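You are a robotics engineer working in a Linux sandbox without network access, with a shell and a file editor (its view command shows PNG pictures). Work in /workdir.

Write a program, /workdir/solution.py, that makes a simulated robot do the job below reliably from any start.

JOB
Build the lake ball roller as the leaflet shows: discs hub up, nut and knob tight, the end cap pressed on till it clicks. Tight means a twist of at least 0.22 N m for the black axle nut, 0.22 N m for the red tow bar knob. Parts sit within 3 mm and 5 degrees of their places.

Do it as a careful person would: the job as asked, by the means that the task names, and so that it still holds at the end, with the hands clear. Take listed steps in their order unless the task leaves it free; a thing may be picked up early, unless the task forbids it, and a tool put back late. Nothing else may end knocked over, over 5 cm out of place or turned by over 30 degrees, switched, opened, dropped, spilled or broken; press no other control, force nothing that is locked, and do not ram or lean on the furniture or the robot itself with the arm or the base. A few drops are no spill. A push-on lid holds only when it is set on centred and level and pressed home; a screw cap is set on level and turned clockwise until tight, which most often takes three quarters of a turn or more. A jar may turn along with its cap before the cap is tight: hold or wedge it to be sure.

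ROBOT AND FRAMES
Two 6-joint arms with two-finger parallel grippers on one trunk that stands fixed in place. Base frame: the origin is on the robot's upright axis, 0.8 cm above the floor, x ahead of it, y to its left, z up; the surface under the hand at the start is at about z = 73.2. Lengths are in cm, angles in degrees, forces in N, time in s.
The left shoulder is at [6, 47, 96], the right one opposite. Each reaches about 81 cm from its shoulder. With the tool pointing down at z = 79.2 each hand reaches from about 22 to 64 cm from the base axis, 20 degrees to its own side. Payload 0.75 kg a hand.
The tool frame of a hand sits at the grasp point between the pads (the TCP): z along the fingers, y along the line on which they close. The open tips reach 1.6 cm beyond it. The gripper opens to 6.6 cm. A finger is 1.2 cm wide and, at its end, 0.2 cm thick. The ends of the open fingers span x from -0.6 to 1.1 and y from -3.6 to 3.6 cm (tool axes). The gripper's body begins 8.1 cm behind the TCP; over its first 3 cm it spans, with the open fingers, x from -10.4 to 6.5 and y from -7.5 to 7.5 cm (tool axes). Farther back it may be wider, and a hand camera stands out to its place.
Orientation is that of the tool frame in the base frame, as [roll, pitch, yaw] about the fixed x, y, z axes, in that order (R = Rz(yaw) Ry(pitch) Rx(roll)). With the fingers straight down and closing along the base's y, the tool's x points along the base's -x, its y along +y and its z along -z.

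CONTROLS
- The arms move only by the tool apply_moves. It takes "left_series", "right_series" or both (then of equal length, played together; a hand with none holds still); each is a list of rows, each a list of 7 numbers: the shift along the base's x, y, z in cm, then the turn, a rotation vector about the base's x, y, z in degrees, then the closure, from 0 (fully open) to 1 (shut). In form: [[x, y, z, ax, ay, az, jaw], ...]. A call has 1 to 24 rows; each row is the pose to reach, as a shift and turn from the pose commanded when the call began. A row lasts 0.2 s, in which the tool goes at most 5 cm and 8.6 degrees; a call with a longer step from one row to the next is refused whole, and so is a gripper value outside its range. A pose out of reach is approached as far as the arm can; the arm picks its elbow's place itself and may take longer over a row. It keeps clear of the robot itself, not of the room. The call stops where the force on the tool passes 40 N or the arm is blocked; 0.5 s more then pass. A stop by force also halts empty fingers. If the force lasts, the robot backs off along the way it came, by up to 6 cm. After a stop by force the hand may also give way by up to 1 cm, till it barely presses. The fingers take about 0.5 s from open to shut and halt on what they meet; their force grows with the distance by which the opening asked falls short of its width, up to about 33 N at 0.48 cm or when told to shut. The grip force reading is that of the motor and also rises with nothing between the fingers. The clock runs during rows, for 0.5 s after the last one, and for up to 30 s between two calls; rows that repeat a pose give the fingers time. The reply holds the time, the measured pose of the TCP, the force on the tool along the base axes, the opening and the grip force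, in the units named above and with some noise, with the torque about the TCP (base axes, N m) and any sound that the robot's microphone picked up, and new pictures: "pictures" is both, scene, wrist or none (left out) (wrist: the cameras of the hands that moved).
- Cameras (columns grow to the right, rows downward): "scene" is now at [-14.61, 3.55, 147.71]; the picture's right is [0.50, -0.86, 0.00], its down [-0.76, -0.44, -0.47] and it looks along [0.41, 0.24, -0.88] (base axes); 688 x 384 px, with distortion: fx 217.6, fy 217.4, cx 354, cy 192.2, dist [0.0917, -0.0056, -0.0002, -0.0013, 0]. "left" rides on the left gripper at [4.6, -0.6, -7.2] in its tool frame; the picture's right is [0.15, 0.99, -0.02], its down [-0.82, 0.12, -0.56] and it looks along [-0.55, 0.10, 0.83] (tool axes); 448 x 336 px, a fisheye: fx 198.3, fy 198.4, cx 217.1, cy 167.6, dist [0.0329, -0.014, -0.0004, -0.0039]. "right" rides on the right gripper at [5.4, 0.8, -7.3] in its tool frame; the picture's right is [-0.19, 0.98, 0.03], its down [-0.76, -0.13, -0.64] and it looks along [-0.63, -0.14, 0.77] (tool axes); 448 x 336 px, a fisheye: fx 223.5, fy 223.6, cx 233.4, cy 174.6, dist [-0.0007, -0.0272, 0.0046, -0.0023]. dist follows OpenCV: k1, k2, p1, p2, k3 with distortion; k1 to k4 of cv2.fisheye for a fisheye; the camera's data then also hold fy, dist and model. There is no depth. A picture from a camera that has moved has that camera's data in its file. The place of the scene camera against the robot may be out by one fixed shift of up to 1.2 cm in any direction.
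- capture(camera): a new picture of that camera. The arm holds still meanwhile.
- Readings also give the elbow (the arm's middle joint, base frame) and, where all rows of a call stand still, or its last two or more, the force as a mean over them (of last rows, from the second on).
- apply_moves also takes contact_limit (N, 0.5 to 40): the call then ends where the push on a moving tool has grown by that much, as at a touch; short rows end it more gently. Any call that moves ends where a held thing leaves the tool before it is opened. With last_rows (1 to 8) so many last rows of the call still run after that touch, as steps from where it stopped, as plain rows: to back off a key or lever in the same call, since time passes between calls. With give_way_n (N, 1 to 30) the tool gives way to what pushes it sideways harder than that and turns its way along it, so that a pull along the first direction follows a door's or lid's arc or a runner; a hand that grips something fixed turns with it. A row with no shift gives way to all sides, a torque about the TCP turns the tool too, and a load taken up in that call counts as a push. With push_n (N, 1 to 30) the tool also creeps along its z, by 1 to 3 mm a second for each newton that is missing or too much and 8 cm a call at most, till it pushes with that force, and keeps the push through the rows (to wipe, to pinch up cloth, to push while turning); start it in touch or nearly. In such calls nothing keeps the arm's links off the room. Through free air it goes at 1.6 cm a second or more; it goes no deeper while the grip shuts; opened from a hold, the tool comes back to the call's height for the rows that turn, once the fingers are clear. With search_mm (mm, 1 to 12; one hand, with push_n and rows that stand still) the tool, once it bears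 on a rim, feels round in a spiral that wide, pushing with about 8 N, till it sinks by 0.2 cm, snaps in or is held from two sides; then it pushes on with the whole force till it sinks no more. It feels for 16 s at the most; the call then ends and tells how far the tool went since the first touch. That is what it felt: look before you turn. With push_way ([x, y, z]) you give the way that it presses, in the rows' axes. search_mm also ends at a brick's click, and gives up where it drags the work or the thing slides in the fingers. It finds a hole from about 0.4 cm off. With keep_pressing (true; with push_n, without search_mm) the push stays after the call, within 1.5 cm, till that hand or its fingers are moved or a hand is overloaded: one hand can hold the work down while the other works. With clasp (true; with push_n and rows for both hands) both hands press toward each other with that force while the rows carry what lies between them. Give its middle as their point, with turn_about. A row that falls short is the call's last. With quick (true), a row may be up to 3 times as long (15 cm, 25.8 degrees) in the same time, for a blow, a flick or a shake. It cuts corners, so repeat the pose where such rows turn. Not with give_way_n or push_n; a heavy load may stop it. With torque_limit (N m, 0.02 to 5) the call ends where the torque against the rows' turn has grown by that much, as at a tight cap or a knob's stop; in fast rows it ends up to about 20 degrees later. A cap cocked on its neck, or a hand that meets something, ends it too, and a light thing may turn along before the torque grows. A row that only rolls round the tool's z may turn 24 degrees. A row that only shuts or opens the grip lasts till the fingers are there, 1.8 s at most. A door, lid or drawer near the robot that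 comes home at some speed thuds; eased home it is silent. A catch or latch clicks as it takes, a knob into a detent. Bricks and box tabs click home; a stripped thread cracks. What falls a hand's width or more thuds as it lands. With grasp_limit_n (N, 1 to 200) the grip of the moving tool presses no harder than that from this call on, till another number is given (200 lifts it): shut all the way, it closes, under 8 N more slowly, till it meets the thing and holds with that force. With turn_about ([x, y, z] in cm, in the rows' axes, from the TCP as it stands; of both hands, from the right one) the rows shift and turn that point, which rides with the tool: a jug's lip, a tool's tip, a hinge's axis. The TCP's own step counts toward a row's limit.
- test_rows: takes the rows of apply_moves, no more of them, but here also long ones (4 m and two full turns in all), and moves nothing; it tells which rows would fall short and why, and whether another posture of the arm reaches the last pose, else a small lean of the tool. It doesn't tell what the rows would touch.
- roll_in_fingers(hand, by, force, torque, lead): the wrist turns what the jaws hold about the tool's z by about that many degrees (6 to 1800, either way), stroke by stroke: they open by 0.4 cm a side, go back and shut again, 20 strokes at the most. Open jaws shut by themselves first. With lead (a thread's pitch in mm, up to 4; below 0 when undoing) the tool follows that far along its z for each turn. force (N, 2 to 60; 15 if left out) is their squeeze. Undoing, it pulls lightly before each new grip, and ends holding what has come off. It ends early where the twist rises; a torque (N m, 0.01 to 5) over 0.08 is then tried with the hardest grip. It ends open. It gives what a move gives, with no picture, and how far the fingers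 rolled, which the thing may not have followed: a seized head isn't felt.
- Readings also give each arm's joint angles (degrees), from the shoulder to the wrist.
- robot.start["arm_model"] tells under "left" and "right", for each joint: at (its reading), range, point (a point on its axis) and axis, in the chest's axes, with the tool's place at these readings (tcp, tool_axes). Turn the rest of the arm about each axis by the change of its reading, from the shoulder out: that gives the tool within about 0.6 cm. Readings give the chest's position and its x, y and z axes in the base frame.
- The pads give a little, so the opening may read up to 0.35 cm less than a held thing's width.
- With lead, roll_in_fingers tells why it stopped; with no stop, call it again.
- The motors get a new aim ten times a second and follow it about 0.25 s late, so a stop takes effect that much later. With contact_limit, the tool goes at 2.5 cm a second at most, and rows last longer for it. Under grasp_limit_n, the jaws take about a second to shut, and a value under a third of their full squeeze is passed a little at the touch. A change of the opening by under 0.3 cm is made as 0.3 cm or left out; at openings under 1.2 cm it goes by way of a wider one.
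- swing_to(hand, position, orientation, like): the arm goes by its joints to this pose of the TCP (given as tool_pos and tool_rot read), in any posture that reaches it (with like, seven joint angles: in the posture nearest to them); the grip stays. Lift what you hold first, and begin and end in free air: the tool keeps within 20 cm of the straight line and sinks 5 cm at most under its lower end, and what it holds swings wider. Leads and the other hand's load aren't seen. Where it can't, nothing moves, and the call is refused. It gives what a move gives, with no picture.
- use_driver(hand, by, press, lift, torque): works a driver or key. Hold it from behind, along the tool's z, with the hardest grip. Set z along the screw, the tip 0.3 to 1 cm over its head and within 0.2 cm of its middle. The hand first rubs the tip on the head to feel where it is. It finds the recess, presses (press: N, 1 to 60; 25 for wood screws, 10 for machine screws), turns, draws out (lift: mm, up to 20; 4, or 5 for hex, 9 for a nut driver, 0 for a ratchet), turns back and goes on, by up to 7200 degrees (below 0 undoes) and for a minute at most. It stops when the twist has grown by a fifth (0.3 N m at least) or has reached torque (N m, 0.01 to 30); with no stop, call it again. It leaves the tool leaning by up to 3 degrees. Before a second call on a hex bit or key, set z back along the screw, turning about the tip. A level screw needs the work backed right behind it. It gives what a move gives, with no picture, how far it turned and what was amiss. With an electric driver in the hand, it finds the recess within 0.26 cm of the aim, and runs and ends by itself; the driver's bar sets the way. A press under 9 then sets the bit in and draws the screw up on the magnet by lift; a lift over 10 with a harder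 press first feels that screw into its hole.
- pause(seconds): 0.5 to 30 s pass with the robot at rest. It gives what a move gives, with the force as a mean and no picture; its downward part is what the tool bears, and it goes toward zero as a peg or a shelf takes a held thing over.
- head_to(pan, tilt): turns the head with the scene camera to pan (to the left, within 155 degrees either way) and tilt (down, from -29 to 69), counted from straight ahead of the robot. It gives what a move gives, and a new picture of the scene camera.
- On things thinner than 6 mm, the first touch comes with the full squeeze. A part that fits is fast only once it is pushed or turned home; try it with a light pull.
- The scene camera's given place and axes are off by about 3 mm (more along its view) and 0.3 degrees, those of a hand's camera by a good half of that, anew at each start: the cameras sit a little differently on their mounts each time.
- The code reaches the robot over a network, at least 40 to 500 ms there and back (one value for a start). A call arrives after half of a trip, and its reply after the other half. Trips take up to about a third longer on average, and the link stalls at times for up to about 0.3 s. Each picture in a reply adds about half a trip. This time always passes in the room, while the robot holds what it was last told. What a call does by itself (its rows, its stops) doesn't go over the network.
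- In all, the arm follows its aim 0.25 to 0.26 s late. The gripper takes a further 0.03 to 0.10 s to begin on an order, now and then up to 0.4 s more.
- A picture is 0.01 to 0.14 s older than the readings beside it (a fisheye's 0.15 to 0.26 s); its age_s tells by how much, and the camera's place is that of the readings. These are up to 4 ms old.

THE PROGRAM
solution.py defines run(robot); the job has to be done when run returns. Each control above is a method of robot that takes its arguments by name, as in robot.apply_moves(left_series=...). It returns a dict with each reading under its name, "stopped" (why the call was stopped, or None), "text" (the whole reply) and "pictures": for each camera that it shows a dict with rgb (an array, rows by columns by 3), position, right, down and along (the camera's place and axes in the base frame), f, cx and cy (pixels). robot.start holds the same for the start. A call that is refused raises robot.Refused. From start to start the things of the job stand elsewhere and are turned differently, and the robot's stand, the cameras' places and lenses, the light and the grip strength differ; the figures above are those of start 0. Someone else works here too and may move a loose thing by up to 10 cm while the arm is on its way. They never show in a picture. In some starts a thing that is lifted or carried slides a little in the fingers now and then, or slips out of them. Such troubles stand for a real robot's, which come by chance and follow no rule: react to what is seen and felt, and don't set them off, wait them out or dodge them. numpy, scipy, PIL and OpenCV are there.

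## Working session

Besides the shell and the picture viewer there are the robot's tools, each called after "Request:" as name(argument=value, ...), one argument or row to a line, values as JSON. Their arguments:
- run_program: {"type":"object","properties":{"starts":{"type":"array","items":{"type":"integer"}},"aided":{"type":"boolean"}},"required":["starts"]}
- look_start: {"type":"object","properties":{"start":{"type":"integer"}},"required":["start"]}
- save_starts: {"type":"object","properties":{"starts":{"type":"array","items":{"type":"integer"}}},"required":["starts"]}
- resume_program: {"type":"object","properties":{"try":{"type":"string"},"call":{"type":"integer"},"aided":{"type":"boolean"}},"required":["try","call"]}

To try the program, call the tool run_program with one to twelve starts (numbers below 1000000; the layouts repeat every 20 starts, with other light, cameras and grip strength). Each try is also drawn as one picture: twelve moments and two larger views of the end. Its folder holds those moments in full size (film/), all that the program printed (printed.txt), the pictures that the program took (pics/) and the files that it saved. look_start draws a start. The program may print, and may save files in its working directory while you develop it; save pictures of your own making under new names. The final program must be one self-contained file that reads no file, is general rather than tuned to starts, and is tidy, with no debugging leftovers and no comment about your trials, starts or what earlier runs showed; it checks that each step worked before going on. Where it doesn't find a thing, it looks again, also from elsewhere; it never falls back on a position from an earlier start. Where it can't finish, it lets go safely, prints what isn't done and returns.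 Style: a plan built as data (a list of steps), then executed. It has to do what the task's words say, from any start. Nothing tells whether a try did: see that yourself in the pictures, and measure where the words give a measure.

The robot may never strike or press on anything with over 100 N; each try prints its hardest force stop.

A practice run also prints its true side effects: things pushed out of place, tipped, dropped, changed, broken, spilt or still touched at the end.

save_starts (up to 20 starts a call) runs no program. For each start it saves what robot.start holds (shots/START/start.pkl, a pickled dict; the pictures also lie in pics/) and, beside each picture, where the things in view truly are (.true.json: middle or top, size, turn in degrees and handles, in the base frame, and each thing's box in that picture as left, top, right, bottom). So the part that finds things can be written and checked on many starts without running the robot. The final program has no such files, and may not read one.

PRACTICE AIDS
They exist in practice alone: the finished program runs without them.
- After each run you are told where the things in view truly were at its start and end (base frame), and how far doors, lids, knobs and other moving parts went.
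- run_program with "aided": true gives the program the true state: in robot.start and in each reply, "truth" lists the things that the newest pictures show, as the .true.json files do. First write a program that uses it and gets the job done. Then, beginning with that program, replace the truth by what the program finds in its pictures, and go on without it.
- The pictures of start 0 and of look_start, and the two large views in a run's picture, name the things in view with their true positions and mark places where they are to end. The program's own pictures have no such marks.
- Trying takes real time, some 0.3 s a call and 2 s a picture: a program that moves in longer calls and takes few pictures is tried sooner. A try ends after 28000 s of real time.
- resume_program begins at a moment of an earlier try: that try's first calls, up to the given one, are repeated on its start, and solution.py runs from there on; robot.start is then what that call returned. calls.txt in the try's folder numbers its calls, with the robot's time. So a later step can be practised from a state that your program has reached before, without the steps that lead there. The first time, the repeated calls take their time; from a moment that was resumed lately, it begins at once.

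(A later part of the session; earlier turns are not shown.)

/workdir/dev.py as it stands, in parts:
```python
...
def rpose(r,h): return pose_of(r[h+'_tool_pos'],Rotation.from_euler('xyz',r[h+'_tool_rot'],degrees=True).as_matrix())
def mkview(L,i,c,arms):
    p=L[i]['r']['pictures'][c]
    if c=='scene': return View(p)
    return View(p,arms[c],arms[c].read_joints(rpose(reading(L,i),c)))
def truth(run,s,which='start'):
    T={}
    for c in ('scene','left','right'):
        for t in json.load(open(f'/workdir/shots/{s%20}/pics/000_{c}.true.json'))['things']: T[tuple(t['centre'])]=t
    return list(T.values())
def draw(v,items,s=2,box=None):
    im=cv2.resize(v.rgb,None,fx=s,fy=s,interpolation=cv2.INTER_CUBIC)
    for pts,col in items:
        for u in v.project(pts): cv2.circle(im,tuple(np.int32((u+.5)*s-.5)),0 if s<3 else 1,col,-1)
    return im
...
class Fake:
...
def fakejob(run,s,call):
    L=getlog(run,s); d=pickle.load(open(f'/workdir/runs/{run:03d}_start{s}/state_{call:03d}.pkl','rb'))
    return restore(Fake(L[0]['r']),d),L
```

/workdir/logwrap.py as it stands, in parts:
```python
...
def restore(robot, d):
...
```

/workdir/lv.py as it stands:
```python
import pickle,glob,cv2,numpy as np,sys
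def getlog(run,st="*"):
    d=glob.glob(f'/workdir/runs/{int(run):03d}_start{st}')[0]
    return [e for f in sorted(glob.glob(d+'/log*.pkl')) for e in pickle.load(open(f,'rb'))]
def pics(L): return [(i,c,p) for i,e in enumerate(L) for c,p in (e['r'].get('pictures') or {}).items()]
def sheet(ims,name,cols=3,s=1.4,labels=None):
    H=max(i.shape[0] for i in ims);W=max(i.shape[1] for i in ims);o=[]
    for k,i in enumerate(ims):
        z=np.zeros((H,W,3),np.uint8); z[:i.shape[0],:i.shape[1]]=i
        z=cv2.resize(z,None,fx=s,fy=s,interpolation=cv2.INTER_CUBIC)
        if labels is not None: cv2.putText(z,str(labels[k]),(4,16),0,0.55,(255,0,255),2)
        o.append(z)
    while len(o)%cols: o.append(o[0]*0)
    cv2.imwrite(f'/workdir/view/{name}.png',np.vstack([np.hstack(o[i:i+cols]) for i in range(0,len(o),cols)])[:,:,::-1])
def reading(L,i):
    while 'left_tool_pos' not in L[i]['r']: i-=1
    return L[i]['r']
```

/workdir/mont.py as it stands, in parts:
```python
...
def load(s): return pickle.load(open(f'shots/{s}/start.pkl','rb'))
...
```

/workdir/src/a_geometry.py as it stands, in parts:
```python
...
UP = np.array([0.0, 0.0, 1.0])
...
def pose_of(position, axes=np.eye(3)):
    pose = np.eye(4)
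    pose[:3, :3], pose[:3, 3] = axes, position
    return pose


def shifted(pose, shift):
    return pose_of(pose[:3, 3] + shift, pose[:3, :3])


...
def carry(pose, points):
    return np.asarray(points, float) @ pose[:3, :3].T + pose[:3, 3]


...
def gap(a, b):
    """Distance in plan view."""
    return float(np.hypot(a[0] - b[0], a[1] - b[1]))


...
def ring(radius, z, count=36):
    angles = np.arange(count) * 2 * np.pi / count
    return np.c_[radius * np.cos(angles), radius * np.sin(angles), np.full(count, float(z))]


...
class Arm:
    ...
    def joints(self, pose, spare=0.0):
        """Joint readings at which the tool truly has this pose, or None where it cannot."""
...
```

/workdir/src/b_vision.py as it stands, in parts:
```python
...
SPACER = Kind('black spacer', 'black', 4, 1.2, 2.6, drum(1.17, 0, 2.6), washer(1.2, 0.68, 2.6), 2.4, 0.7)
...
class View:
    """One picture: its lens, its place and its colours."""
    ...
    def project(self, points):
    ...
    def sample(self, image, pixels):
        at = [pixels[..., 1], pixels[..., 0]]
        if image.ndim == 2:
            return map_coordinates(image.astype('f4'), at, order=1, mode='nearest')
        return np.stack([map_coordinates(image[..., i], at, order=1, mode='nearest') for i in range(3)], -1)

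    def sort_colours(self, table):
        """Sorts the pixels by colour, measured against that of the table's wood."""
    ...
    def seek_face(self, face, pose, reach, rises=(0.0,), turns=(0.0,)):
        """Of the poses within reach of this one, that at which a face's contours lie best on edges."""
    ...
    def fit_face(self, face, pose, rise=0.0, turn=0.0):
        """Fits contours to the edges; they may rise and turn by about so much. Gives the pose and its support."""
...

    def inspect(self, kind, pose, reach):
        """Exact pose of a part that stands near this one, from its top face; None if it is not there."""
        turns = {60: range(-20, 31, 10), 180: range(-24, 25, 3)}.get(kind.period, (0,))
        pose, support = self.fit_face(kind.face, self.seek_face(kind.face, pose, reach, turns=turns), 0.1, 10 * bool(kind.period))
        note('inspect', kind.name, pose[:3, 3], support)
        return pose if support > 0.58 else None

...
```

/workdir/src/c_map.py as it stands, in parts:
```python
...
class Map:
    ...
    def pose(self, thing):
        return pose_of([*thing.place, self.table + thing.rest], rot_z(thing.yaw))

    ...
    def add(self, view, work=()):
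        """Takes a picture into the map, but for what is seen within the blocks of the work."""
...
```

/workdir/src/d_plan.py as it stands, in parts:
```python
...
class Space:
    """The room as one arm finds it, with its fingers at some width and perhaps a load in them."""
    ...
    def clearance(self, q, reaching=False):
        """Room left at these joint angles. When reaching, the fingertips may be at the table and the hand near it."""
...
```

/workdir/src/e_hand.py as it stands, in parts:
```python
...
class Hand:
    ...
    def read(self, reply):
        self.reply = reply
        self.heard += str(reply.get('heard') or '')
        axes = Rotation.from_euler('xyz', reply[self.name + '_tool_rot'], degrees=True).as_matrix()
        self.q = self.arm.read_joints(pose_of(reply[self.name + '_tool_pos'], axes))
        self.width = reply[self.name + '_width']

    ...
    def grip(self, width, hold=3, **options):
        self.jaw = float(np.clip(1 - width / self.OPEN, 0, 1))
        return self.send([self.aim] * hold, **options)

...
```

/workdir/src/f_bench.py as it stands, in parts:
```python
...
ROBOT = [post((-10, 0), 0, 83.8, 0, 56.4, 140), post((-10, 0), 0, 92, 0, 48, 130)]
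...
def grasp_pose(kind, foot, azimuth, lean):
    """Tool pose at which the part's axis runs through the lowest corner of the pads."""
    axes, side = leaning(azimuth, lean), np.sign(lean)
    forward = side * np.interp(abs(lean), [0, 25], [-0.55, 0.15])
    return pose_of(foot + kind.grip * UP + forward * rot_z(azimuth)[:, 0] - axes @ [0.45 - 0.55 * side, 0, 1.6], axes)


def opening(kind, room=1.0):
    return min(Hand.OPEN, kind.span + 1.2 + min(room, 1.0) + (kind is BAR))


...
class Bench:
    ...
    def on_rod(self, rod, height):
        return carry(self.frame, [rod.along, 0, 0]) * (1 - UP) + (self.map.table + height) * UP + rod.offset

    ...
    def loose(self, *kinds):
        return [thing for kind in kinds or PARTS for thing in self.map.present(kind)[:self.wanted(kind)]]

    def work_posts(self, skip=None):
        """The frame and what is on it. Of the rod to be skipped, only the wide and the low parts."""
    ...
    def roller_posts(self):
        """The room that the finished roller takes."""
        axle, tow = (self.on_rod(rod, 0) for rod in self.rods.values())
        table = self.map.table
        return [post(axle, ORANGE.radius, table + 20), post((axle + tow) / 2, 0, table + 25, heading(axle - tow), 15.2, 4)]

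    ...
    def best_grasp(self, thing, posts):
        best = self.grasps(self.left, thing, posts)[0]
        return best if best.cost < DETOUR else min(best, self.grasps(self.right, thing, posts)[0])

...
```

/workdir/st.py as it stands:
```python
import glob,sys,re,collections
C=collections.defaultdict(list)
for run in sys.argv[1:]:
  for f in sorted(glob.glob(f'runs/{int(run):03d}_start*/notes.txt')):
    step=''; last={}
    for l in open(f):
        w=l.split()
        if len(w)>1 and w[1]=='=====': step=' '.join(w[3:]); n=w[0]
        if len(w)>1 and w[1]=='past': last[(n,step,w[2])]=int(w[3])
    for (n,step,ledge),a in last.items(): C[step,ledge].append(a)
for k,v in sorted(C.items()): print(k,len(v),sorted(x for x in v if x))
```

View /workdir/view/a.png

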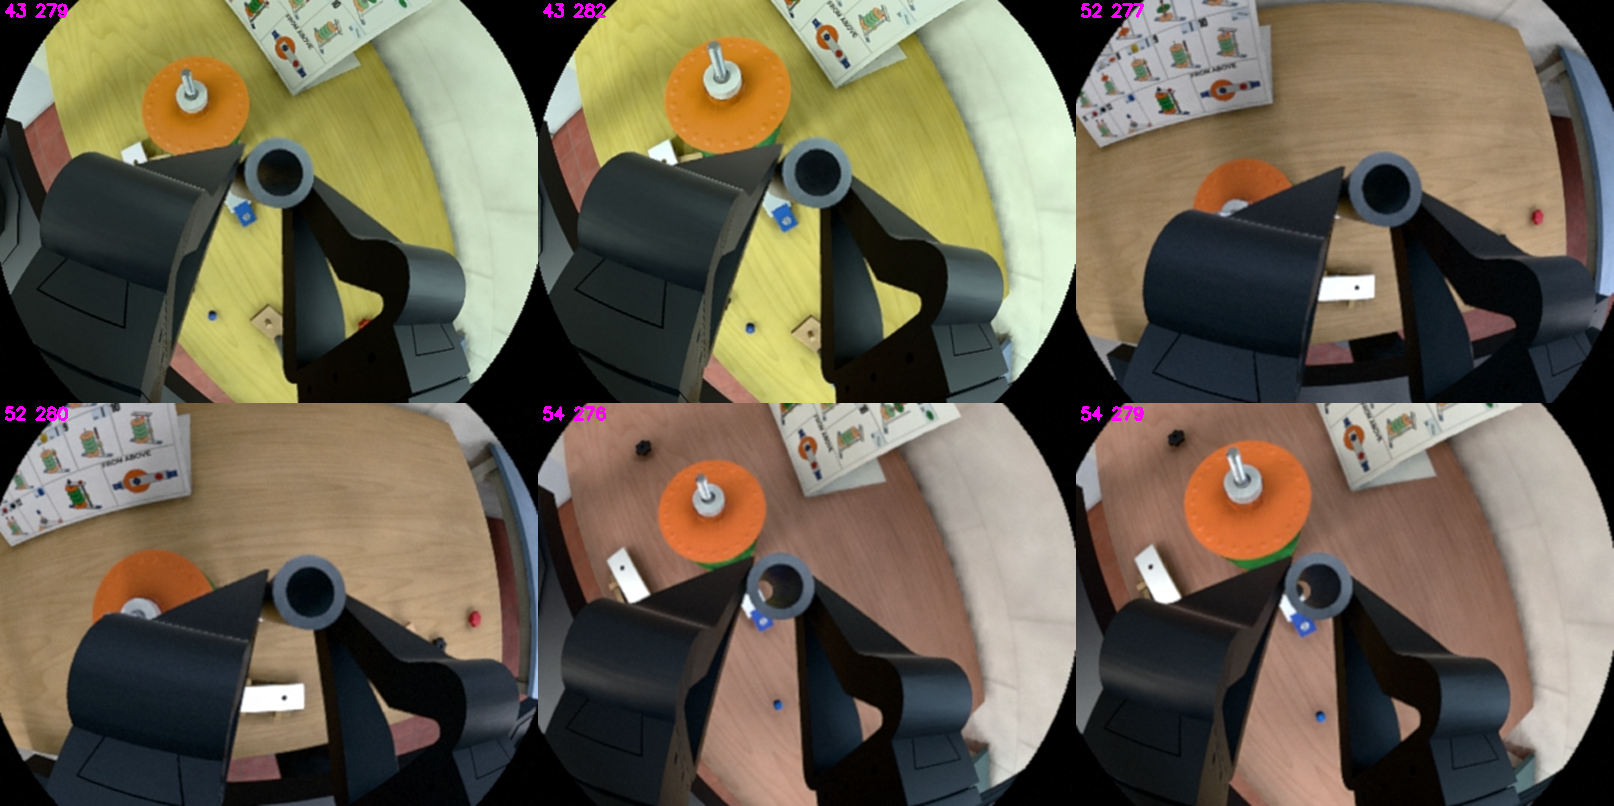

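```bash
cd /workdir && cat > tmp_a.py <<'E'
from dev import *
ims=[];lab=[]
def note(*a): pass
D=[]
for s in (43,51,52,53,54,55,56,57,58,60):
    N=open(f'runs/022_start{s}/notes.txt').read().split('\n'); step=''; L=getlog(22,s)
    for l in N:
        w=l.split()
        if len(w)>1 and w[1]=='=====': step=' '.join(w[2:]); first=True; cp=int(w[0])
        if len(w)>1 and w[1]=='pick': first=False
        if len(w)>1 and w[1]=='tip' and first and 'bridge' not in step:
            job=restore(Fake(L[0]['r']),pickle.load(open(f'runs/022_start{s}/state_{cp:03d}.pkl','rb')))
            rod=job.rods['axle' if w[2]=='axle' else 'tow bar']
            v=mkview(L,int(w[0]),'left',{'left':job.left.arm}); v.sort_colours(job.map.table)
            g=pose_of(job.on_rod(rod,rod.top)); D.append((s,step,v,g,rod.name))
pickle.dump([(s,step,dict(v.__dict__,arm=None,colours=None),g,n) for s,step,v,g,n in D],open('/tmp/tips.pkl','wb'))
E
python3 tmp_a.py; cat > t_tip.py <<'E'
from dev import *
D=pickle.load(open('/tmp/tips.pkl','rb')); ims=[];lab=[]
for key in ('bush','sleeve','knob','nut','cap'):
  rows=[d for d in D if key in d[1]]; seen=set()
  for s,step,d,g,n in rows:
    if s in seen or s==60: continue
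    seen.add(s); v=View.__new__(View); v.__dict__.update(d); face=(ring(0.3,0),)
    p,sup=v.fit_face(face,v.seek_face(face,g,0.5),0.02)
    im=draw(v,[(carry(p,face[0][::4]),(255,0,0))],3); c=np.int32(v.project(g[:3,3])*3)
    ims.append(im[max(c[1]-85,0):c[1]+85,c[0]-85:c[0]+85]); lab.append(f'{s} {sup:.2f}')
sheet(ims,'a',9,1,lab)
E
rm -f view/a.png; python3 t_tip.py
```

```text
(no output)
```

View /workdir/view/a.png

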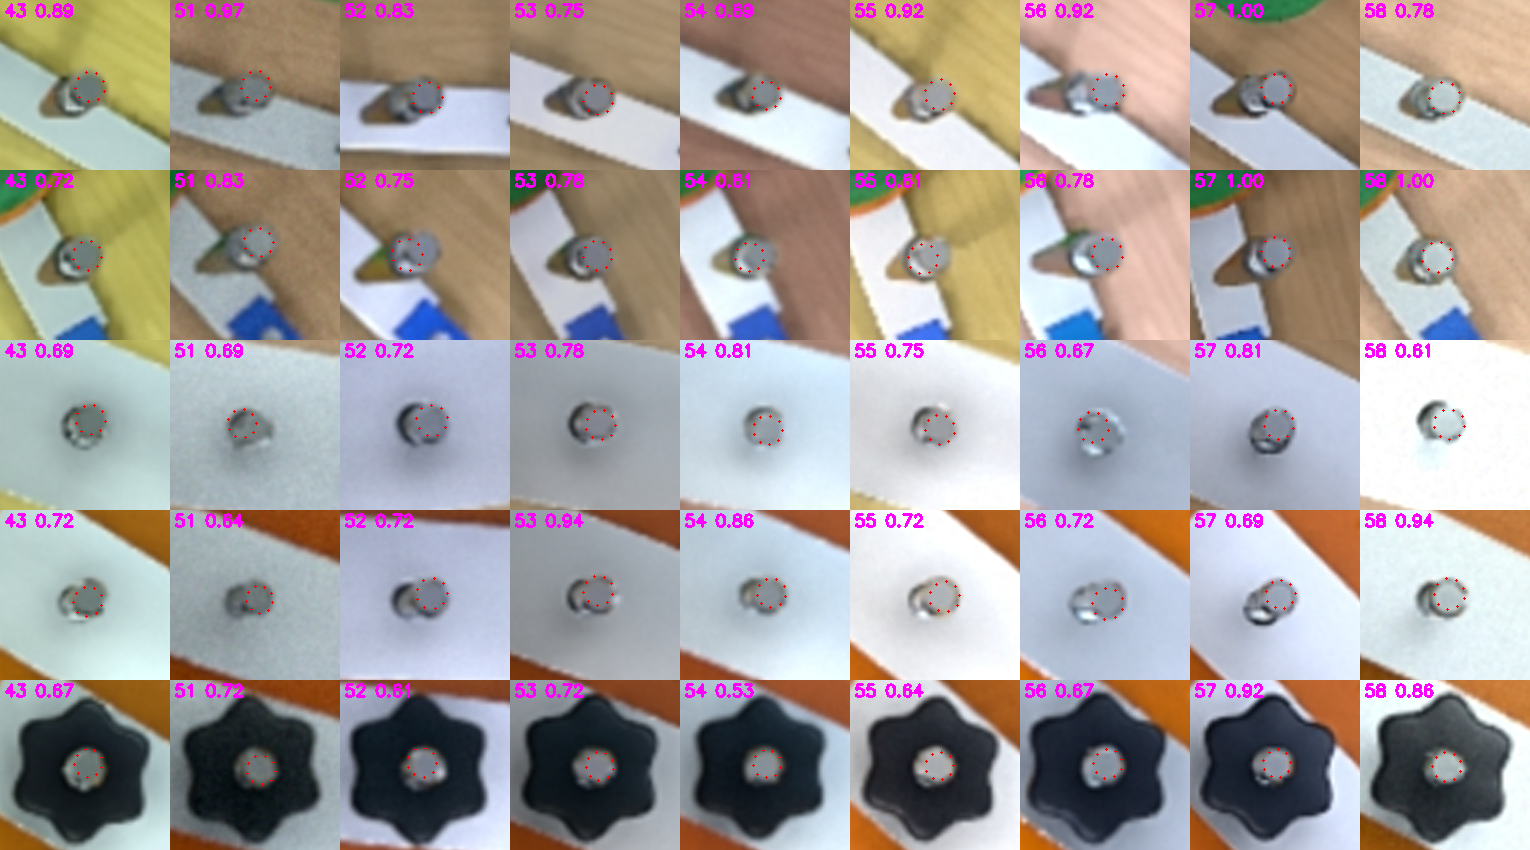

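```bash
cd /workdir && python3 - <<'E'
p='src/b_vision.py'; s=open(p).read()
s=s.replace('''    def inspect(self, kind, pose, reach):''','''    def seek_tip(self, guess, reach):
        """Middle of a rod's end near this point: an even disc that stands out from what is round it. None if there is none."""
        shifts = np.mgrid[-reach:reach:0.02, -reach:reach:0.02, :1].reshape(3, -1).T
        middles = guess + shifts[np.linalg.norm(shifts, axis=1) <= reach]
        disc, around = (np.sqrt(self.sample(self.image, self.project(middles[:, None] + points)))
                        for points in (np.vstack([ring(0.1, 0, 8), ring(0.23, 0, 24)]), ring(0.37, 0)))
        shade = disc.mean(1, keepdims=True)
        uneven, contrast = (np.linalg.norm(values - shade, axis=2) for values in (disc, around))
        score = np.tanh(contrast / (0.6 + 4 * uneven.mean(1, keepdims=True))).mean(1)
        note('tip', middles[score.argmax()] - guess, score.max())
        self.score = score  # DEV
        return middles[score.argmax()] if score.max() > 0.5 else None

    def inspect(self, kind, pose, reach):''')
open(p,'w').write(s)
E
cat > t_tip.py <<'E'
from dev import *
def note(*a): pass
D=pickle.load(open('/tmp/tips.pkl','rb')); ims=[];lab=[]
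for key in ('bush','sleeve','knob','nut','cap'):
  rows=[d for d in D if key in d[1]]; seen=set()
  for s,step,d,g,n in rows:
    if s in seen or s==60: continue
    seen.add(s); v=View.__new__(View); v.__dict__.update(d); face=(ring(0.3,0),)
    p=v.seek_tip(g[:3,3],0.6); sup=v.score.max()
    im=draw(v,[(p+face[0][::4],(255,0,0))] if p is not None else [],3); c=np.int32(v.project(g[:3,3])*3)
    ims.append(im[max(c[1]-65,0):c[1]+65,c[0]-65:c[0]+65]); lab.append(f'{s} {sup:.2f}')
sheet(ims,'a',9,1.2,lab)
E
rm -f view/a.png; python3 t_tip.py
```

```text
tip [-0.04 -0.08  0.  ] 0.66494673
tip [-0.18 -0.1   0.  ] 0.5907633
tip [-0.18 -0.04  0.  ] 0.75088525
tip [-0.18 -0.1   0.  ] 0.73566103
tip [-0.12 -0.02  0.  ] 0.7280675
tip [-0.1  -0.14  0.  ] 0.6722559
tip [-0.04 -0.04  0.  ] 0.68727964
tip [-0.02 -0.02  0.  ] 0.9396319
tip [-0.16 -0.04  0.  ] 0.83237195
tip [-0.02  0.08  0.  ] 0.7190926
tip [0.28 0.2  0.  ] 0.7751665
tip [0.04 0.16 0.  ] 0.6209598
tip [0.02 0.04 0.  ] 0.67048705
tip [-0.16  0.12  0.  ] 0.7219595
tip [-0.04  0.04  0.  ] 0.7267447
tip [-0.06  0.08  0.  ] 0.67367166
tip [0.04 0.1  0.  ] 0.92031753
tip [-0.14  0.08  0.  ] 0.963141
tip [ 0.08 -0.04  0.  ] 0.7879026
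tip [-0.02  0.02  0.  ] 0.68651617
tip [ 0.12 -0.1   0.  ] 0.7561697
tip [ 0.   -0.12  0.  ] 0.5306365
tip [-0.1  -0.04  0.  ] 0.7449683
tip [ 0.02 -0.08  0.  ] 0.7596147
tip [-0.16  0.    0.  ] 0.6801283
tip [ 0.06 -0.04  0.  ] 0.8686447
tip [0.12 0.02 0.  ] 0.76783186
tip [ 0.08 -0.06  0.  ] 0.7344685
tip [ 0.04 -0.02  0.  ] 0.81426597
tip [ 0.06 -0.08  0.  ] 0.84259343
tip [0.12 0.02 0.  ] 0.68011594
tip [ 0.12 -0.06  0.  ] 0.857101
tip [ 0.12 -0.04  0.  ] 0.716422
tip [-0.08 -0.14  0.  ] 0.6525077
tip [ 0.1  -0.08  0.  ] 0.83434224
tip [ 0.04 -0.04  0.  ] 0.78584826
tip [0.04 0.02 0.  ] 0.7649002
tip [ 0.   -0.04  0.  ] 0.9630427
tip [0.04 0.06 0.  ] 0.89195186
tip [0. 0. 0.] 0.91234195
tip [0.   0.06 0.  ] 0.95717716
tip [0.   0.06 0.  ] 0.94457316
tip [0.06 0.06 0.  ] 0.8418358
tip [0.02 0.04 0.  ] 0.9689128
tip [0.02 0.   0.  ] 0.9907435
```

View /workdir/view/a.png

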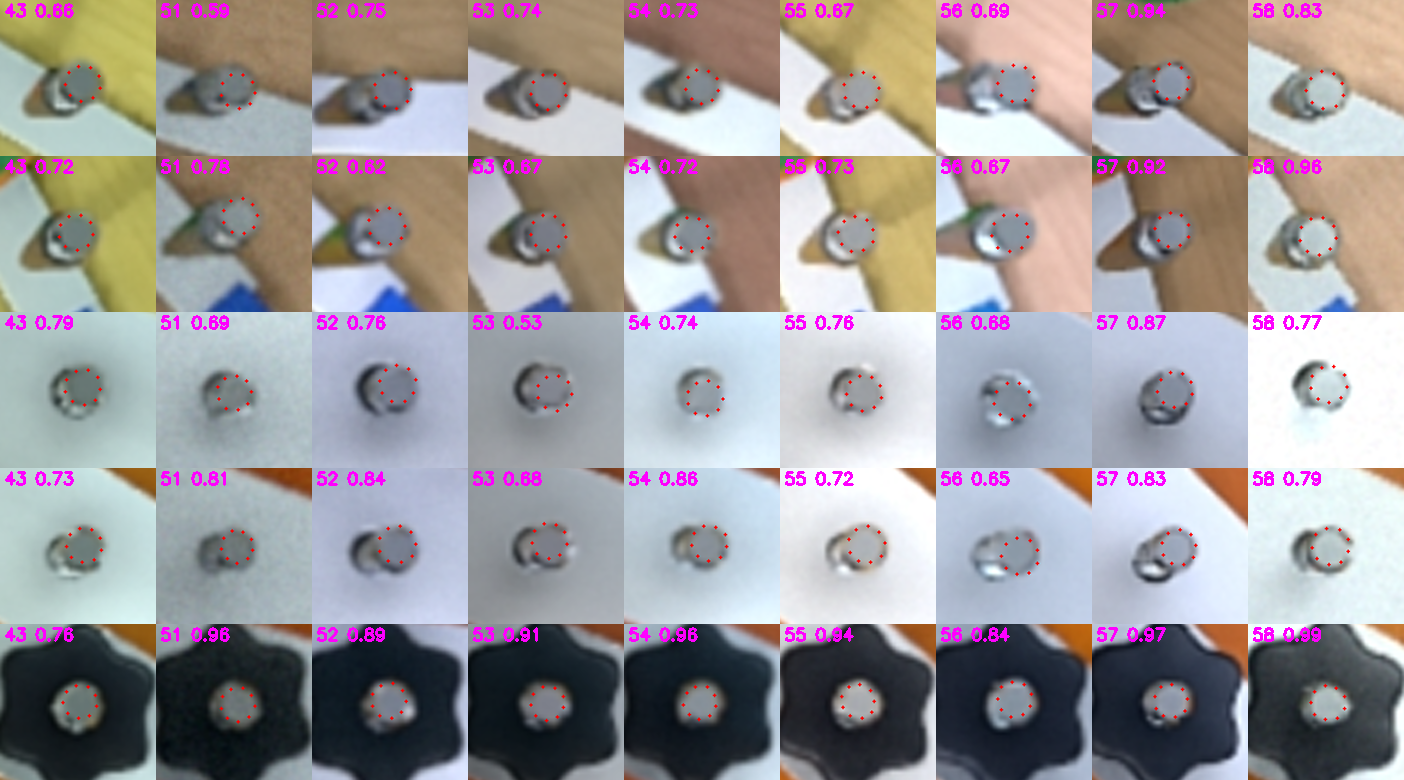

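```bash
cd /workdir
echo "def quiet(): globals()['note']=lambda *a: None" >> dev.py
cat > tmp_a.py <<'E'
from dev import *
quiet()
job,L=fakejob(22,59,23)
print([np.round(job.on_rod(r,0),1) for r in job.rods.values()],[ (round(w[0]-20),round(w[1])) for w in job.walls])
t=min(job.loose(SPACER),key=lambda t:gap(t.place,(66.3,11.1)))
fixed=ROBOT+job.walls+job.work_posts(); arm=job.left.arm
for name,posts in (('bare',fixed),('all',job.posts(t)),('later',fixed+job.roller_posts())):
    g=job.best_grasp(t,posts); print(name,g.cost,g.azimuth,g.lean,g.room)
sp=Space(arm,fixed,job.map.table,opening(SPACER,.3))
for lean in (35,40,43.5,-40,-50,-54,-58):
    o=[]
    for az in range(-100,40,4):
        tool=grasp_pose(SPACER,job.map.pose(t)[:3,3],az,lean); q=arm.joints(tool); q2=arm.joints(shifted(tool,6*UP))
        if q is not None: o.append(f'{az}:{sp.clearance(q,True):.1f}{"" if q2 is not None else "!"}')
    print(lean,' '.join(o))
print(L[0]['r']['arm_model']['left']['range'])
E
python3 tmp_a.py
```

```text
[array([54.6, 22.6, 73.8]), array([55.1, 13.3, 73.8])] [(101, 7), (101, 15), (75, 23), (75, 31), (74, 39), (74, 47), (74, 55), (74, 63), (76, 71), (91, 79), (64, 87), (64, 95), (64, 103), (64, 111), (64, 119)]
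bare inf 0.0 0.0 0.0
all inf 0.0 0.0 0.0
later inf 0.0 0.0 0.0
35 -44:-3.2 -40:-2.5 -24:-1.5 -20:-2.3 -16:-3.1 -12:-3.8
40 -56:-2.8 -52:-3.0 -48:-3.7 -44:-3.4 -40:-2.5 -36:-1.6 -24:-1.5 -20:-2.3 -16:-3.0 -12:-3.7 -8:-3.6 -4:-2.8
43.5 -60:-1.6 -56:-2.0 -52:-3.0 -48:-3.7 -44:-3.3 -40:-2.5 -36:-1.5 -28:-0.8! -24:-1.6 -20:-2.3 -16:-3.1 -12:-3.9 -8:-3.7 -4:-2.9 0:-2.1
-40 
-50 
-54 
-58 
[[-175.0, 175.0], [-104.0, 70.0], [0.0, 0.0], [2.0, 178.0], [-175.0, 175.0], [-105.0, 126.0], [-175.0, 175.0]]
```

```bash
cd /workdir && cat > tmp_a.py <<'E'
from dev import *
quiet()
job,L=fakejob(22,59,23)
t=min(job.loose(SPACER),key=lambda t:gap(t.place,(66.3,11.1)))
fixed=ROBOT+job.walls+job.work_posts(); arm=job.left.arm
sp=Space(arm,fixed,job.map.table,opening(SPACER,.3))
for up in (0,1):
 for lean in (-40,-50,-54,-58,-62):
    o=[]
    for az in range(-100,40,4):
        tool=grasp_pose(SPACER,job.map.pose(t)[:3,3]+up*UP,az+180,lean); q=arm.joints(tool); q2=arm.joints(shifted(tool,6*UP))
        q3=arm.joints(tool,-8)
        if q3 is not None and sp.clearance(q3,True)>-1.5: o.append(f'{az}:{sp.clearance(q3,True):.1f}{"" if q2 is not None else "!"}{"" if q is not None else str(q3.round())}')
    print(up,lean,' '.join(o))
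print([(t.kind.name,t.place.round()) for t in job.loose() if t.place[0]>55])
E
python3 tmp_a.py; cat > t_hard.py <<'E'
# which parts in the 20 layouts are behind the frame / far
from dev import *
for s in range(20):
    T=truth(0,s); print(s,[(t['name'][:6],round(t['centre'][0]),round(t['centre'][1]),round(gap(t['centre'],(6,47))),round(gap(t['centre'],(6,-47)))) for t in T if min(gap(t['centre'],(6,47)),gap(t['centre'],(6,-47)))>63])
E
python3 t_hard.py
```

```text
0 -40 -36:-1.0 -32:-0.3 -28:-0.8
0 -50 -72:0.5[ 22.  74.  34.  51.  49. -78.] -68:-0.0[ 22.  71.  41.  52.  43. -78.] -64:-0.5 -60:-1.1 -32:-0.6![31. 61. 61.  6.  8. -7.] -28:-0.8![ 33.  61.  61. -24.   8.  25.] -24:-1.5[ 34.  62.  60. -42.  11.  47.] 4:-1.3[ 41.  71.  41. -55.  41.  79.] 8:-0.6[ 41.  74.  35. -54.  47.  79.]
0 -54 -72:1.3[ 21.  73.  38.  58.  47. -86.] -68:0.7[ 22.  70.  45.  61.  42. -87.] -64:0.3 -60:-0.5 -56:-1.3 4:-1.4[ 41.  70.  45. -65.  40.  88.] 8:-0.7[ 42.  73.  39. -62.  45.  87.]
0 -58 -76:0.3[ 19.  77.  33.  62.  52. -91.] -72:0.3[ 20.  73.  41.  66.  47. -93.] -68:0.3[ 21.  70.  47.  70.  42. -96.] -64:0.3 -60:0.1 -56:-1.0 -32:-0.9![  31.   61.   68.  169.    7. -170.] -28:-1.0![  33.   61.   67. -154.    7.  155.] -24:-1.5![  34.   61.   67. -128.   10.  133.] 4:-1.3[ 42.  70.  48. -74.  39.  97.] 8:-1.3[ 43.  73.  42. -70.  44.  95.] 12:-1.4[ 43.  77.  34. -67.  50.  92.]
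0 -62 
1 -40 -36:-1.0 -32:-0.2 -28:-0.8 4:-1.4![ 39.  76.  24. -34.  53.  57.]
1 -50 -72:0.5[ 22.  73.  35.  50.  49. -78.] -68:-0.0[ 22.  69.  42.  52.  44. -78.] -64:-0.5 -60:-1.1 -32:-0.6[31. 60. 62.  5.  8. -7.] -28:-0.8[ 33.  60.  62. -22.   9.  23.] -24:-1.5[ 34.  60.  61. -40.  12.  44.] 4:-1.3[ 41.  69.  42. -55.  42.  78.] 8:-0.6[ 41.  72.  36. -53.  47.  78.] 12:-0.2![ 42.  77.  26. -51.  54.  77.]
1 -54 -76:1.9[ 20.  76.  31.  55.  53. -84.] -72:1.3[ 21.  72.  39.  58.  47. -86.] -68:0.8 -64:0.3 -60:-0.5 -56:-1.3 4:-1.4 8:-0.6[ 42.  72.  40. -62.  45.  86.] 12:-0.1[ 43.  75.  32. -59.  51.  84.]
1 -58 -76:2.2[ 19.  75.  34.  62.  52. -90.] -72:1.8[ 20.  72.  42.  66.  47. -93.] -68:1.4 -64:0.9 -60:0.1 -56:-1.0 -32:-0.7![  31.   60.   68.  168.    6. -169.] -28:-0.7![  33.   60.   68. -151.    7.  152.] -24:-1.5![  34.   60.   67. -124.   10.  129.] 4:-1.3 8:-0.5[ 43.  71.  43. -70.  45.  94.] 12:-0.5[ 43.  75.  35. -66.  50.  91.]
1 -62 -76:1.1[ 19.  76.  37.  69.  52. -97.] -72:1.1[  19.   72.   44.   73.   47. -100.] -68:1.1[  20.   69.   50.   78.   42. -103.] -64:0.9 -60:0.3 -56:-0.8 -32:-0.8![  31.   60.   70.  173.   13. -174.] -28:-1.0![  33.   60.   70. -165.   13.  167.] -24:-1.3! 4:-1.1 8:-1.2[ 43.  72.  45. -78.  45. 102.] 12:-1.2[ 44.  75.  37. -73.  50.  98.]
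[('orange disc', array([62., 26.])), ('green disc', array([56., 61.])), ('white bush', array([ 61., -31.])), ('black spacer', array([66., 11.])), ('grey sleeve', array([ 65., -22.])), ('grey sleeve', array([ 63., -19.]))]
0 [('orange', 61, 12, 65, 80), ('green ', 68, 66, 64, 129), ('black ', 61, -7, 77, 68)]
1 [('yellow', 54, -4, 70, 64)]
2 [('black ', 56, 0, 69, 68)]
3 [('green ', 67, 18, 67, 89)]
4 [('green ', 69, 62, 65, 126), ('black ', 58, 2, 68, 71), ('green ', 71, -17, 92, 71), ('orange', 71, 38, 65, 106)]
5 [('orange', 69, -16, 89, 70), ('white ', 63, 4, 72, 76)]
6 [('black ', 59, -6, 75, 67)]
7 [('black ', 66, -7, 80, 72)]
8 [('green ', 56, -9, 75, 63)]
9 [('green ', 56, 6, 64, 73)]
10 [('black ', 66, -16, 87, 68)]
11 [('black ', 57, 4, 67, 72)]
12 []
13 [('white ', 54, -2, 69, 66), ('black ', 62, -2, 75, 72)]
14 [('orange', 55, 0, 68, 67)]
15 [('black ', 63, 19, 64, 87), ('grey s', 53, 1, 66, 67)]
16 [('green ', 62, 17, 64, 85), ('grey s', 55, -7, 73, 63)]
17 [('black ', 60, 6, 68, 76), ('orange', 66, 25, 64, 94)]
18 [('green ', 64, 9, 69, 80), ('grey s', 58, -8, 75, 65)]
19 [('black ', 66, 11, 70, 84), ('grey s', 63, -19, 88, 64), ('grey s', 65, -22, 91, 64)]
```

```bash
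cd /workdir && cat > t_sl.py <<'E'
import sys,re,glob
key=sys.argv[2]
for f in sorted(glob.glob(f'runs/{int(sys.argv[1]):03d}_start*/notes.txt')):
    step='';out=''
    for l in open(f):
        w=l.replace('[',' ').replace(']',' ').split()
        if len(w)<2: continue
        if w[1]=='=====':
            if out: print(f[13:-10],out[:330])
            step=l; out=''
        if key in step:
            if w[1]=='past' and w[2]==sys.argv[3]: out+=f' P{w[3]}({w[4]},{w[5]},{w[6]})'
            if w[1]=='settle' and w[2]=='0': out+=' s'
            if w[1]=='approach': out+=f' az{w[3]}'
            if w[1]=='regard' and max(abs(float(w[2])),abs(float(w[3])))>0.025: out+=f' r({w[2]},{w[3]})'
E
python3 t_sl.py 22 sleeve 22.50
```

```text
t43  az40. az40. r(0.05,0.) r(0.04,0.01) s P0(0.46,0.31,0.65) r(-0.14,-0.04) s P1(0.4,0.22,0.63) r(-0.06,0.03) s P2(0.44,0.3,0.62) r(-0.07,-0.) s P3(0.5,0.24,0.67) r(0.03,-0.03) s P4(0.23,-0.01,0.64) r(0.03,0.04) s P5(0.35,0.16,0.69) r(-0.05,0.01) s P6(0.45,0.28,0.67) s P7(0.29,-0.,0.68) r(-0.05,-0.02) s P8(0.34,0.25,0.67) r(-0.07,0
t43  az40. r(0.34,0.08) r(0.31,0.16) s P0(0.35,0.09,1.81) r(0.26,0.24) s P1(0.06,0.01,0.32) r(0.28,0.18) s P2(0.08,0.06,0.25)
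t51  az40. az50. s P0(0.11,-0.02,0.)
t51  az50. r(0.01,0.04) s s P0(0.17,-0.03,0.65) r(-0.09,-0.16) s P1(0.,-0.05,0.07)
t52  az40. az350. P0(0.21,-0.12,0.4) s P1(0.01,-0.07,0.18)
t52  az350. r(0.03,-0.02) P0(0.09,-0.08,0.59) s P1(0.07,-0.07,-0.19)
t53  az50. s az50. r(-0.03,-0.01) P0(-0.03,0.04,-0.25)
t53  s az50. r(0.05,-0.01) s s P0(-0.01,0.04,0.13)
t54  az50. az50. P0(0.08,0.07,0.63) s P1(-0.02,-0.08,0.64) r(-0.03,-0.) s P2(0.39,0.17,0.99) r(-0.07,-0.06) s P3(0.05,-0.02,0.63) r(-0.03,-0.01) s P4(0.,-0.01,0.65) r(0.05,0.05) s P5(0.18,0.03,0.64) r(-0.05,-0.04) s P6(0.08,0.01,0.58) r(0.11,0.05) s P7(0.,0.06,0.63) r(0.01,0.1) s P8(0.03,0.04,0.62) r(0.03,0.01) s P9(0.13,0.04,0.58) 
t54  s az50. P0(0.1,-0.02,0.25)
t55  az60. az60. s P0(0.33,0.42,0.64) r(-0.09,-0.06) s P1(0.26,-0.07,0.65) r(0.02,0.06) s P2(0.2,0.19,0.64) r(0.04,0.01) s P3(0.16,0.28,0.66) r(-0.08,-0.06) s P4(-0.03,0.04,0.08)
t55  az60. az60. r(-0.,0.03) s P0(0.35,0.33,0.65) r(-0.05,-0.05) s P1(0.11,0.08,0.64) s P2(-0.03,-0.,0.07)
t56  az50. s az50. r(-0.05,0.01) P0(-0.02,0.09,0.2)
t56  r(-0.02,-0.03) az50. P0(0.05,0.03,0.17)
t57  az60. az70. r(-0.03,-0.) P0(0.09,-0.02,0.09)
t57  az70. P0(0.28,0.49,0.6) r(-0.14,0.06) s P1(0.05,-0.,-0.04)
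t58  az40. az50. P0(0.07,0.05,0.49) s P1(0.08,0.02,0.72) r(-0.01,-0.09) s P2(0.02,0.05,0.68) r(-0.01,-0.04) s P3(-0.03,-0.05,-0.03)
t58  az40. r(0.04,0.02) s P0(0.12,0.06,0.74) r(-0.03,0.) s P1(0.12,-0.02,0.75) s P2(0.2,0.09,0.69) r(0.04,0.03) s P3(0.,-0.13,0.07)
t60  az30. s az30. r(0.02,-0.04) s r(-0.01,0.03) s P0(-0.04,-0.03,0.03)
t60  s az30. r(0.01,0.04) s P0(0.5,0.11,0.66) r(-0.12,-0.12) s P1(0.41,0.12,0.62) r(-0.07,-0.15) s P2(0.06,0.,0.72) r(-0.02,-0.03) s P3(0.27,0.06,0.67) r(-0.08,-0.06) s P4(0.04,-0.05,-0.33)
```

```bash
cd /workdir && cat > t_slide.py <<'E'
# first regard after each pick: large shifts or low support
import sys,re,glob
for run in sys.argv[1:]:
  for f in sorted(glob.glob(f'runs/{int(run):03d}_start*/notes.txt')):
    out=''; first=False
    for l in open(f):
        w=l.replace('[',' ').replace(']',' ').split()
        if len(w)<2: continue
        if w[1]=='pick': first=True; kind=w[4]
        if w[1]=='regard' and first:
            first=False; v=list(map(float,w[2:7]))
            if max(map(abs,v[:3]))>0.2 or v[3]<0.6: out+=f' {w[0]}:{kind}{v}'
    if out: print(f[5:-10],out)
E
python3 t_slide.py 20 22
```

```text
020_start47  31:bush[0.16, -0.06, -0.46, 0.8, -0.03] 107:spacer[0.02, -0.06, -0.33, 0.93, 0.0] 153:disc[-0.08, -0.0, -0.32, 0.82, -0.02]
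020_start50  170:disc[0.02, -0.04, -0.32, 0.78, 0.0]
022_start43  374:sleeve[0.34, 0.08, -0.92, 0.46, -0.02]
022_start51  213:bush[0.04, -0.01, -0.37, 0.8, -0.03]
022_start56  155:spacer[0.06, -0.02, -0.51, 1.0, -0.14] 312:bar[-0.02, 0.02, -0.27, 0.88, -0.02]
022_start58  467:axle[-0.0, 0.04, -0.3, 0.71, 0.0]
022_start59  47:bush[0.03, 0.02, -0.31, 0.84, -0.02] 193:disc[-0.02, 0.02, -0.33, 0.81, -0.03]
```

```bash
cd /workdir && cat > tmp_a.py <<'E'
from dev import *
ims=[];lab=[]
for run,s,c,key in ((22,43,374,'sleeve'),(22,56,155,'spacer'),(22,59,193,'green'),(22,51,213,'bush')):
    L=getlog(run,s)
    for i in range(c-6,c+2):
        r=L[i]['r']; T=rpose(r,'left'); ts=[t for t in r.get('truth',[]) if key in t['name']]
        t=min(ts,key=lambda t:np.linalg.norm(t['centre']-T[:3,3])) if ts else None
        print(s,i,len(L[i]['k'].get('left_series',[])),T[:3,3],r['left_width'],r['left_grip_force'],t and (carry(np.linalg.inv(T),t['centre']),t['tilt']))
    P=[(i,p) for i,cc,p in pics(L) if i<=c][-2:]
    ims+=[p['rgb'][60:260,110:350] for i,p in P]; lab+=[f'{s} {i}' for i,p in P]
sheet(ims,'a',4,1.5,lab)
E
rm -f view/a.png; python3 tmp_a.py
```

```text
43 368 18 [ 39.39  22.89 106.31] 6.57 0.2 (array([-2.83,  1.05, 27.45]), 0)
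43 369 19 [38.98 -7.03 88.89] 4.17 0.1 (array([-4.55,  0.86,  7.13]), 0)
43 370 8 [38.76 -7.17 83.09] 4.17 0.0 (array([-1.25,  0.19,  2.4 ]), 0)
43 371 3 [38.72 -7.23 83.09] 1.77 28.2 (array([-1.22,  0.39,  2.28]), 1)
43 372 8 [38.5  -7.07 88.45] 1.75 28.1 (array([-2.67,  0.6 ,  4.37]), 3)
43 373 24 [ 48.22  22.75 109.68] 1.75 28.1 (array([-3.  ,  0.23,  4.59]), 4)
43 374 2 [ 48.22  22.75 109.68] 1.75 28.0 (array([-3.  ,  0.23,  4.59]), 4)
43 375 5 [ 48.57  22.81 108.43] 1.75 28.1 (array([-3.09,  0.22,  4.59]), 1)
56 149 21 [37.08 -2.72 83.48] 4.56 0.0 (array([-4.47,  0.46,  6.37]), 0)
56 150 8 [37.09 -2.88 77.36] 4.56 0.0 (array([-0.84,  0.47,  1.45]), 0)
56 151 3 [37.1  -2.89 77.36] 2.26 32.9 (array([-0.78,  0.36,  1.49]), 0)
56 152 8 [36.9  -2.59 83.05] 2.26 33.4 (array([-0.91,  0.25,  1.63]), 1)
56 153 20 [48.28 15.02 99.03] 2.12 33.0 (array([0.4 , 0.35, 1.96]), 51)
56 154 24 [ 50.61  35.2  105.84] 2.12 32.9 (array([-0.03, -0.27,  1.96]), 4)
56 155 1 [ 50.61  35.2  105.84] 2.12 33.1 (array([-0.03, -0.27,  1.96]), 4)
56 156 5 [ 50.72  35.06 104.13] 2.12 32.8 (array([ 0.05, -0.31,  1.87]), 3)
59 187 24 [37.79 63.77 82.07] 5.41 0.2 (array([-3.61, -0.44,  6.85]), 0)
59 188 3 [37.72 63.89 81.97] 5.41 0.1 (array([-3.66, -0.42,  6.69]), 0)
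59 189 8 [37.56 63.97 75.73] 5.41 0.1 (array([-0.1 , -0.16,  1.57]), 0)
59 190 3 [37.61 64.   75.73] 2.89 33.1 (array([-0.12, -0.45,  1.56]), 0)
59 191 8 [37.81 64.01 82.13] 2.89 33.7 (array([-0.28, -0.4 ,  1.55]), 1)
59 192 24 [ 54.57  23.99 109.36] 2.86 33.1 (array([-0.43, -0.13,  1.73]), 4)
59 193 10 [ 54.08  22.52 104.63] 2.86 33.0 (array([-0.46, -0.14,  1.69]), 5)
59 194 5 [ 54.08  22.34 102.99] 2.86 33.3 (array([-0.44, -0.23,  1.65]), 5)
51 207 0 [ 18.16  61.63 112.05] 6.55 0.0 (array([  0.79, -42.54,  37.16]), 0)
51 208 0 [ 18.16  61.63 112.05] 6.55 0.0 (array([  0.79, -42.54,  37.16]), 0)
51 209 0 [ 18.16  61.63 112.05] 6.55 0.0 (array([  0.79, -42.54,  37.16]), 0)
51 210 0 [ 18.16  61.63 112.05] 6.55 0.0 (array([  0.79, -42.54,  37.16]), 0)
51 211 0 [ 18.16  61.63 112.05] 6.55 0.1 (array([  0.79, -42.54,  37.16]), 0)
51 212 0 [ 18.16  61.63 112.05] 6.55 0.1 (array([  0.79, -42.54,  37.16]), 0)
51 213 0 [ 18.16  61.63 112.05] 6.55 0.1 (array([  0.79, -42.54,  37.16]), 0)
51 214 0 [ 18.16  61.63 112.05] 6.55 0.1 (array([  0.79, -42.54,  37.16]), 0)
```

View /workdir/view/a.png

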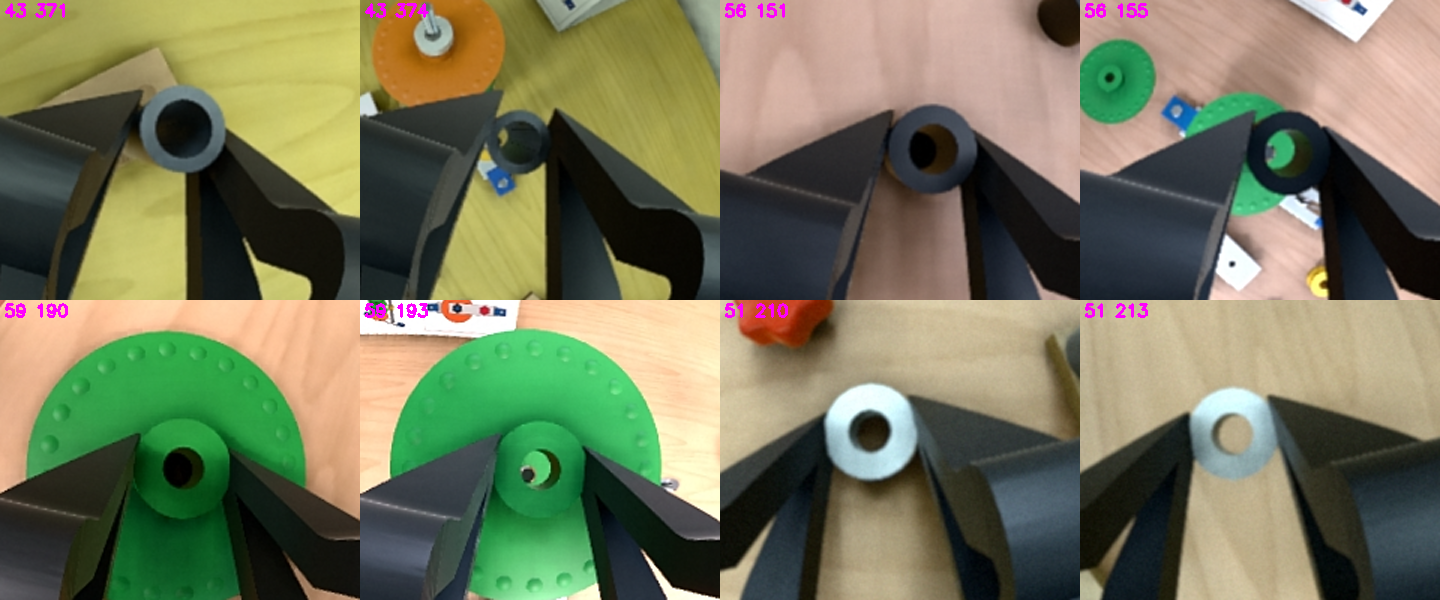

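```bash
cd /workdir
cat > tmp_a.py <<'E'
import sys,re,glob
for run in (20,22):
  for f in sorted(glob.glob(f'runs/{int(run):03d}_start*/notes.txt')):
    out=''; n=0; bad=False
    for l in open(f):
        w=l.replace('[',' ').replace(']',' ').split()
        if len(w)<2: continue
        if w[1]=='pick': n=0; kind=w[4]; bad=False
        if w[1]=='past' and float(w[6])>0.31: bad=True
        if w[1]=='regard':
            n+=1; v=list(map(float,w[2:7]))
            if n>1 and not bad and (max(map(abs,v[:3]))>0.2 or v[3]<0.6): out+=f' {w[0]}:{kind}{v}'
    if out: print(f[5:-10],out)
E
python3 tmp_a.py; grep -h ' tip ' runs/022_start*/notes.txt | wc -l
```

```text
022_start43  377:sleeve[0.31, 0.16, -0.15, 0.4, -0.01]
386
```

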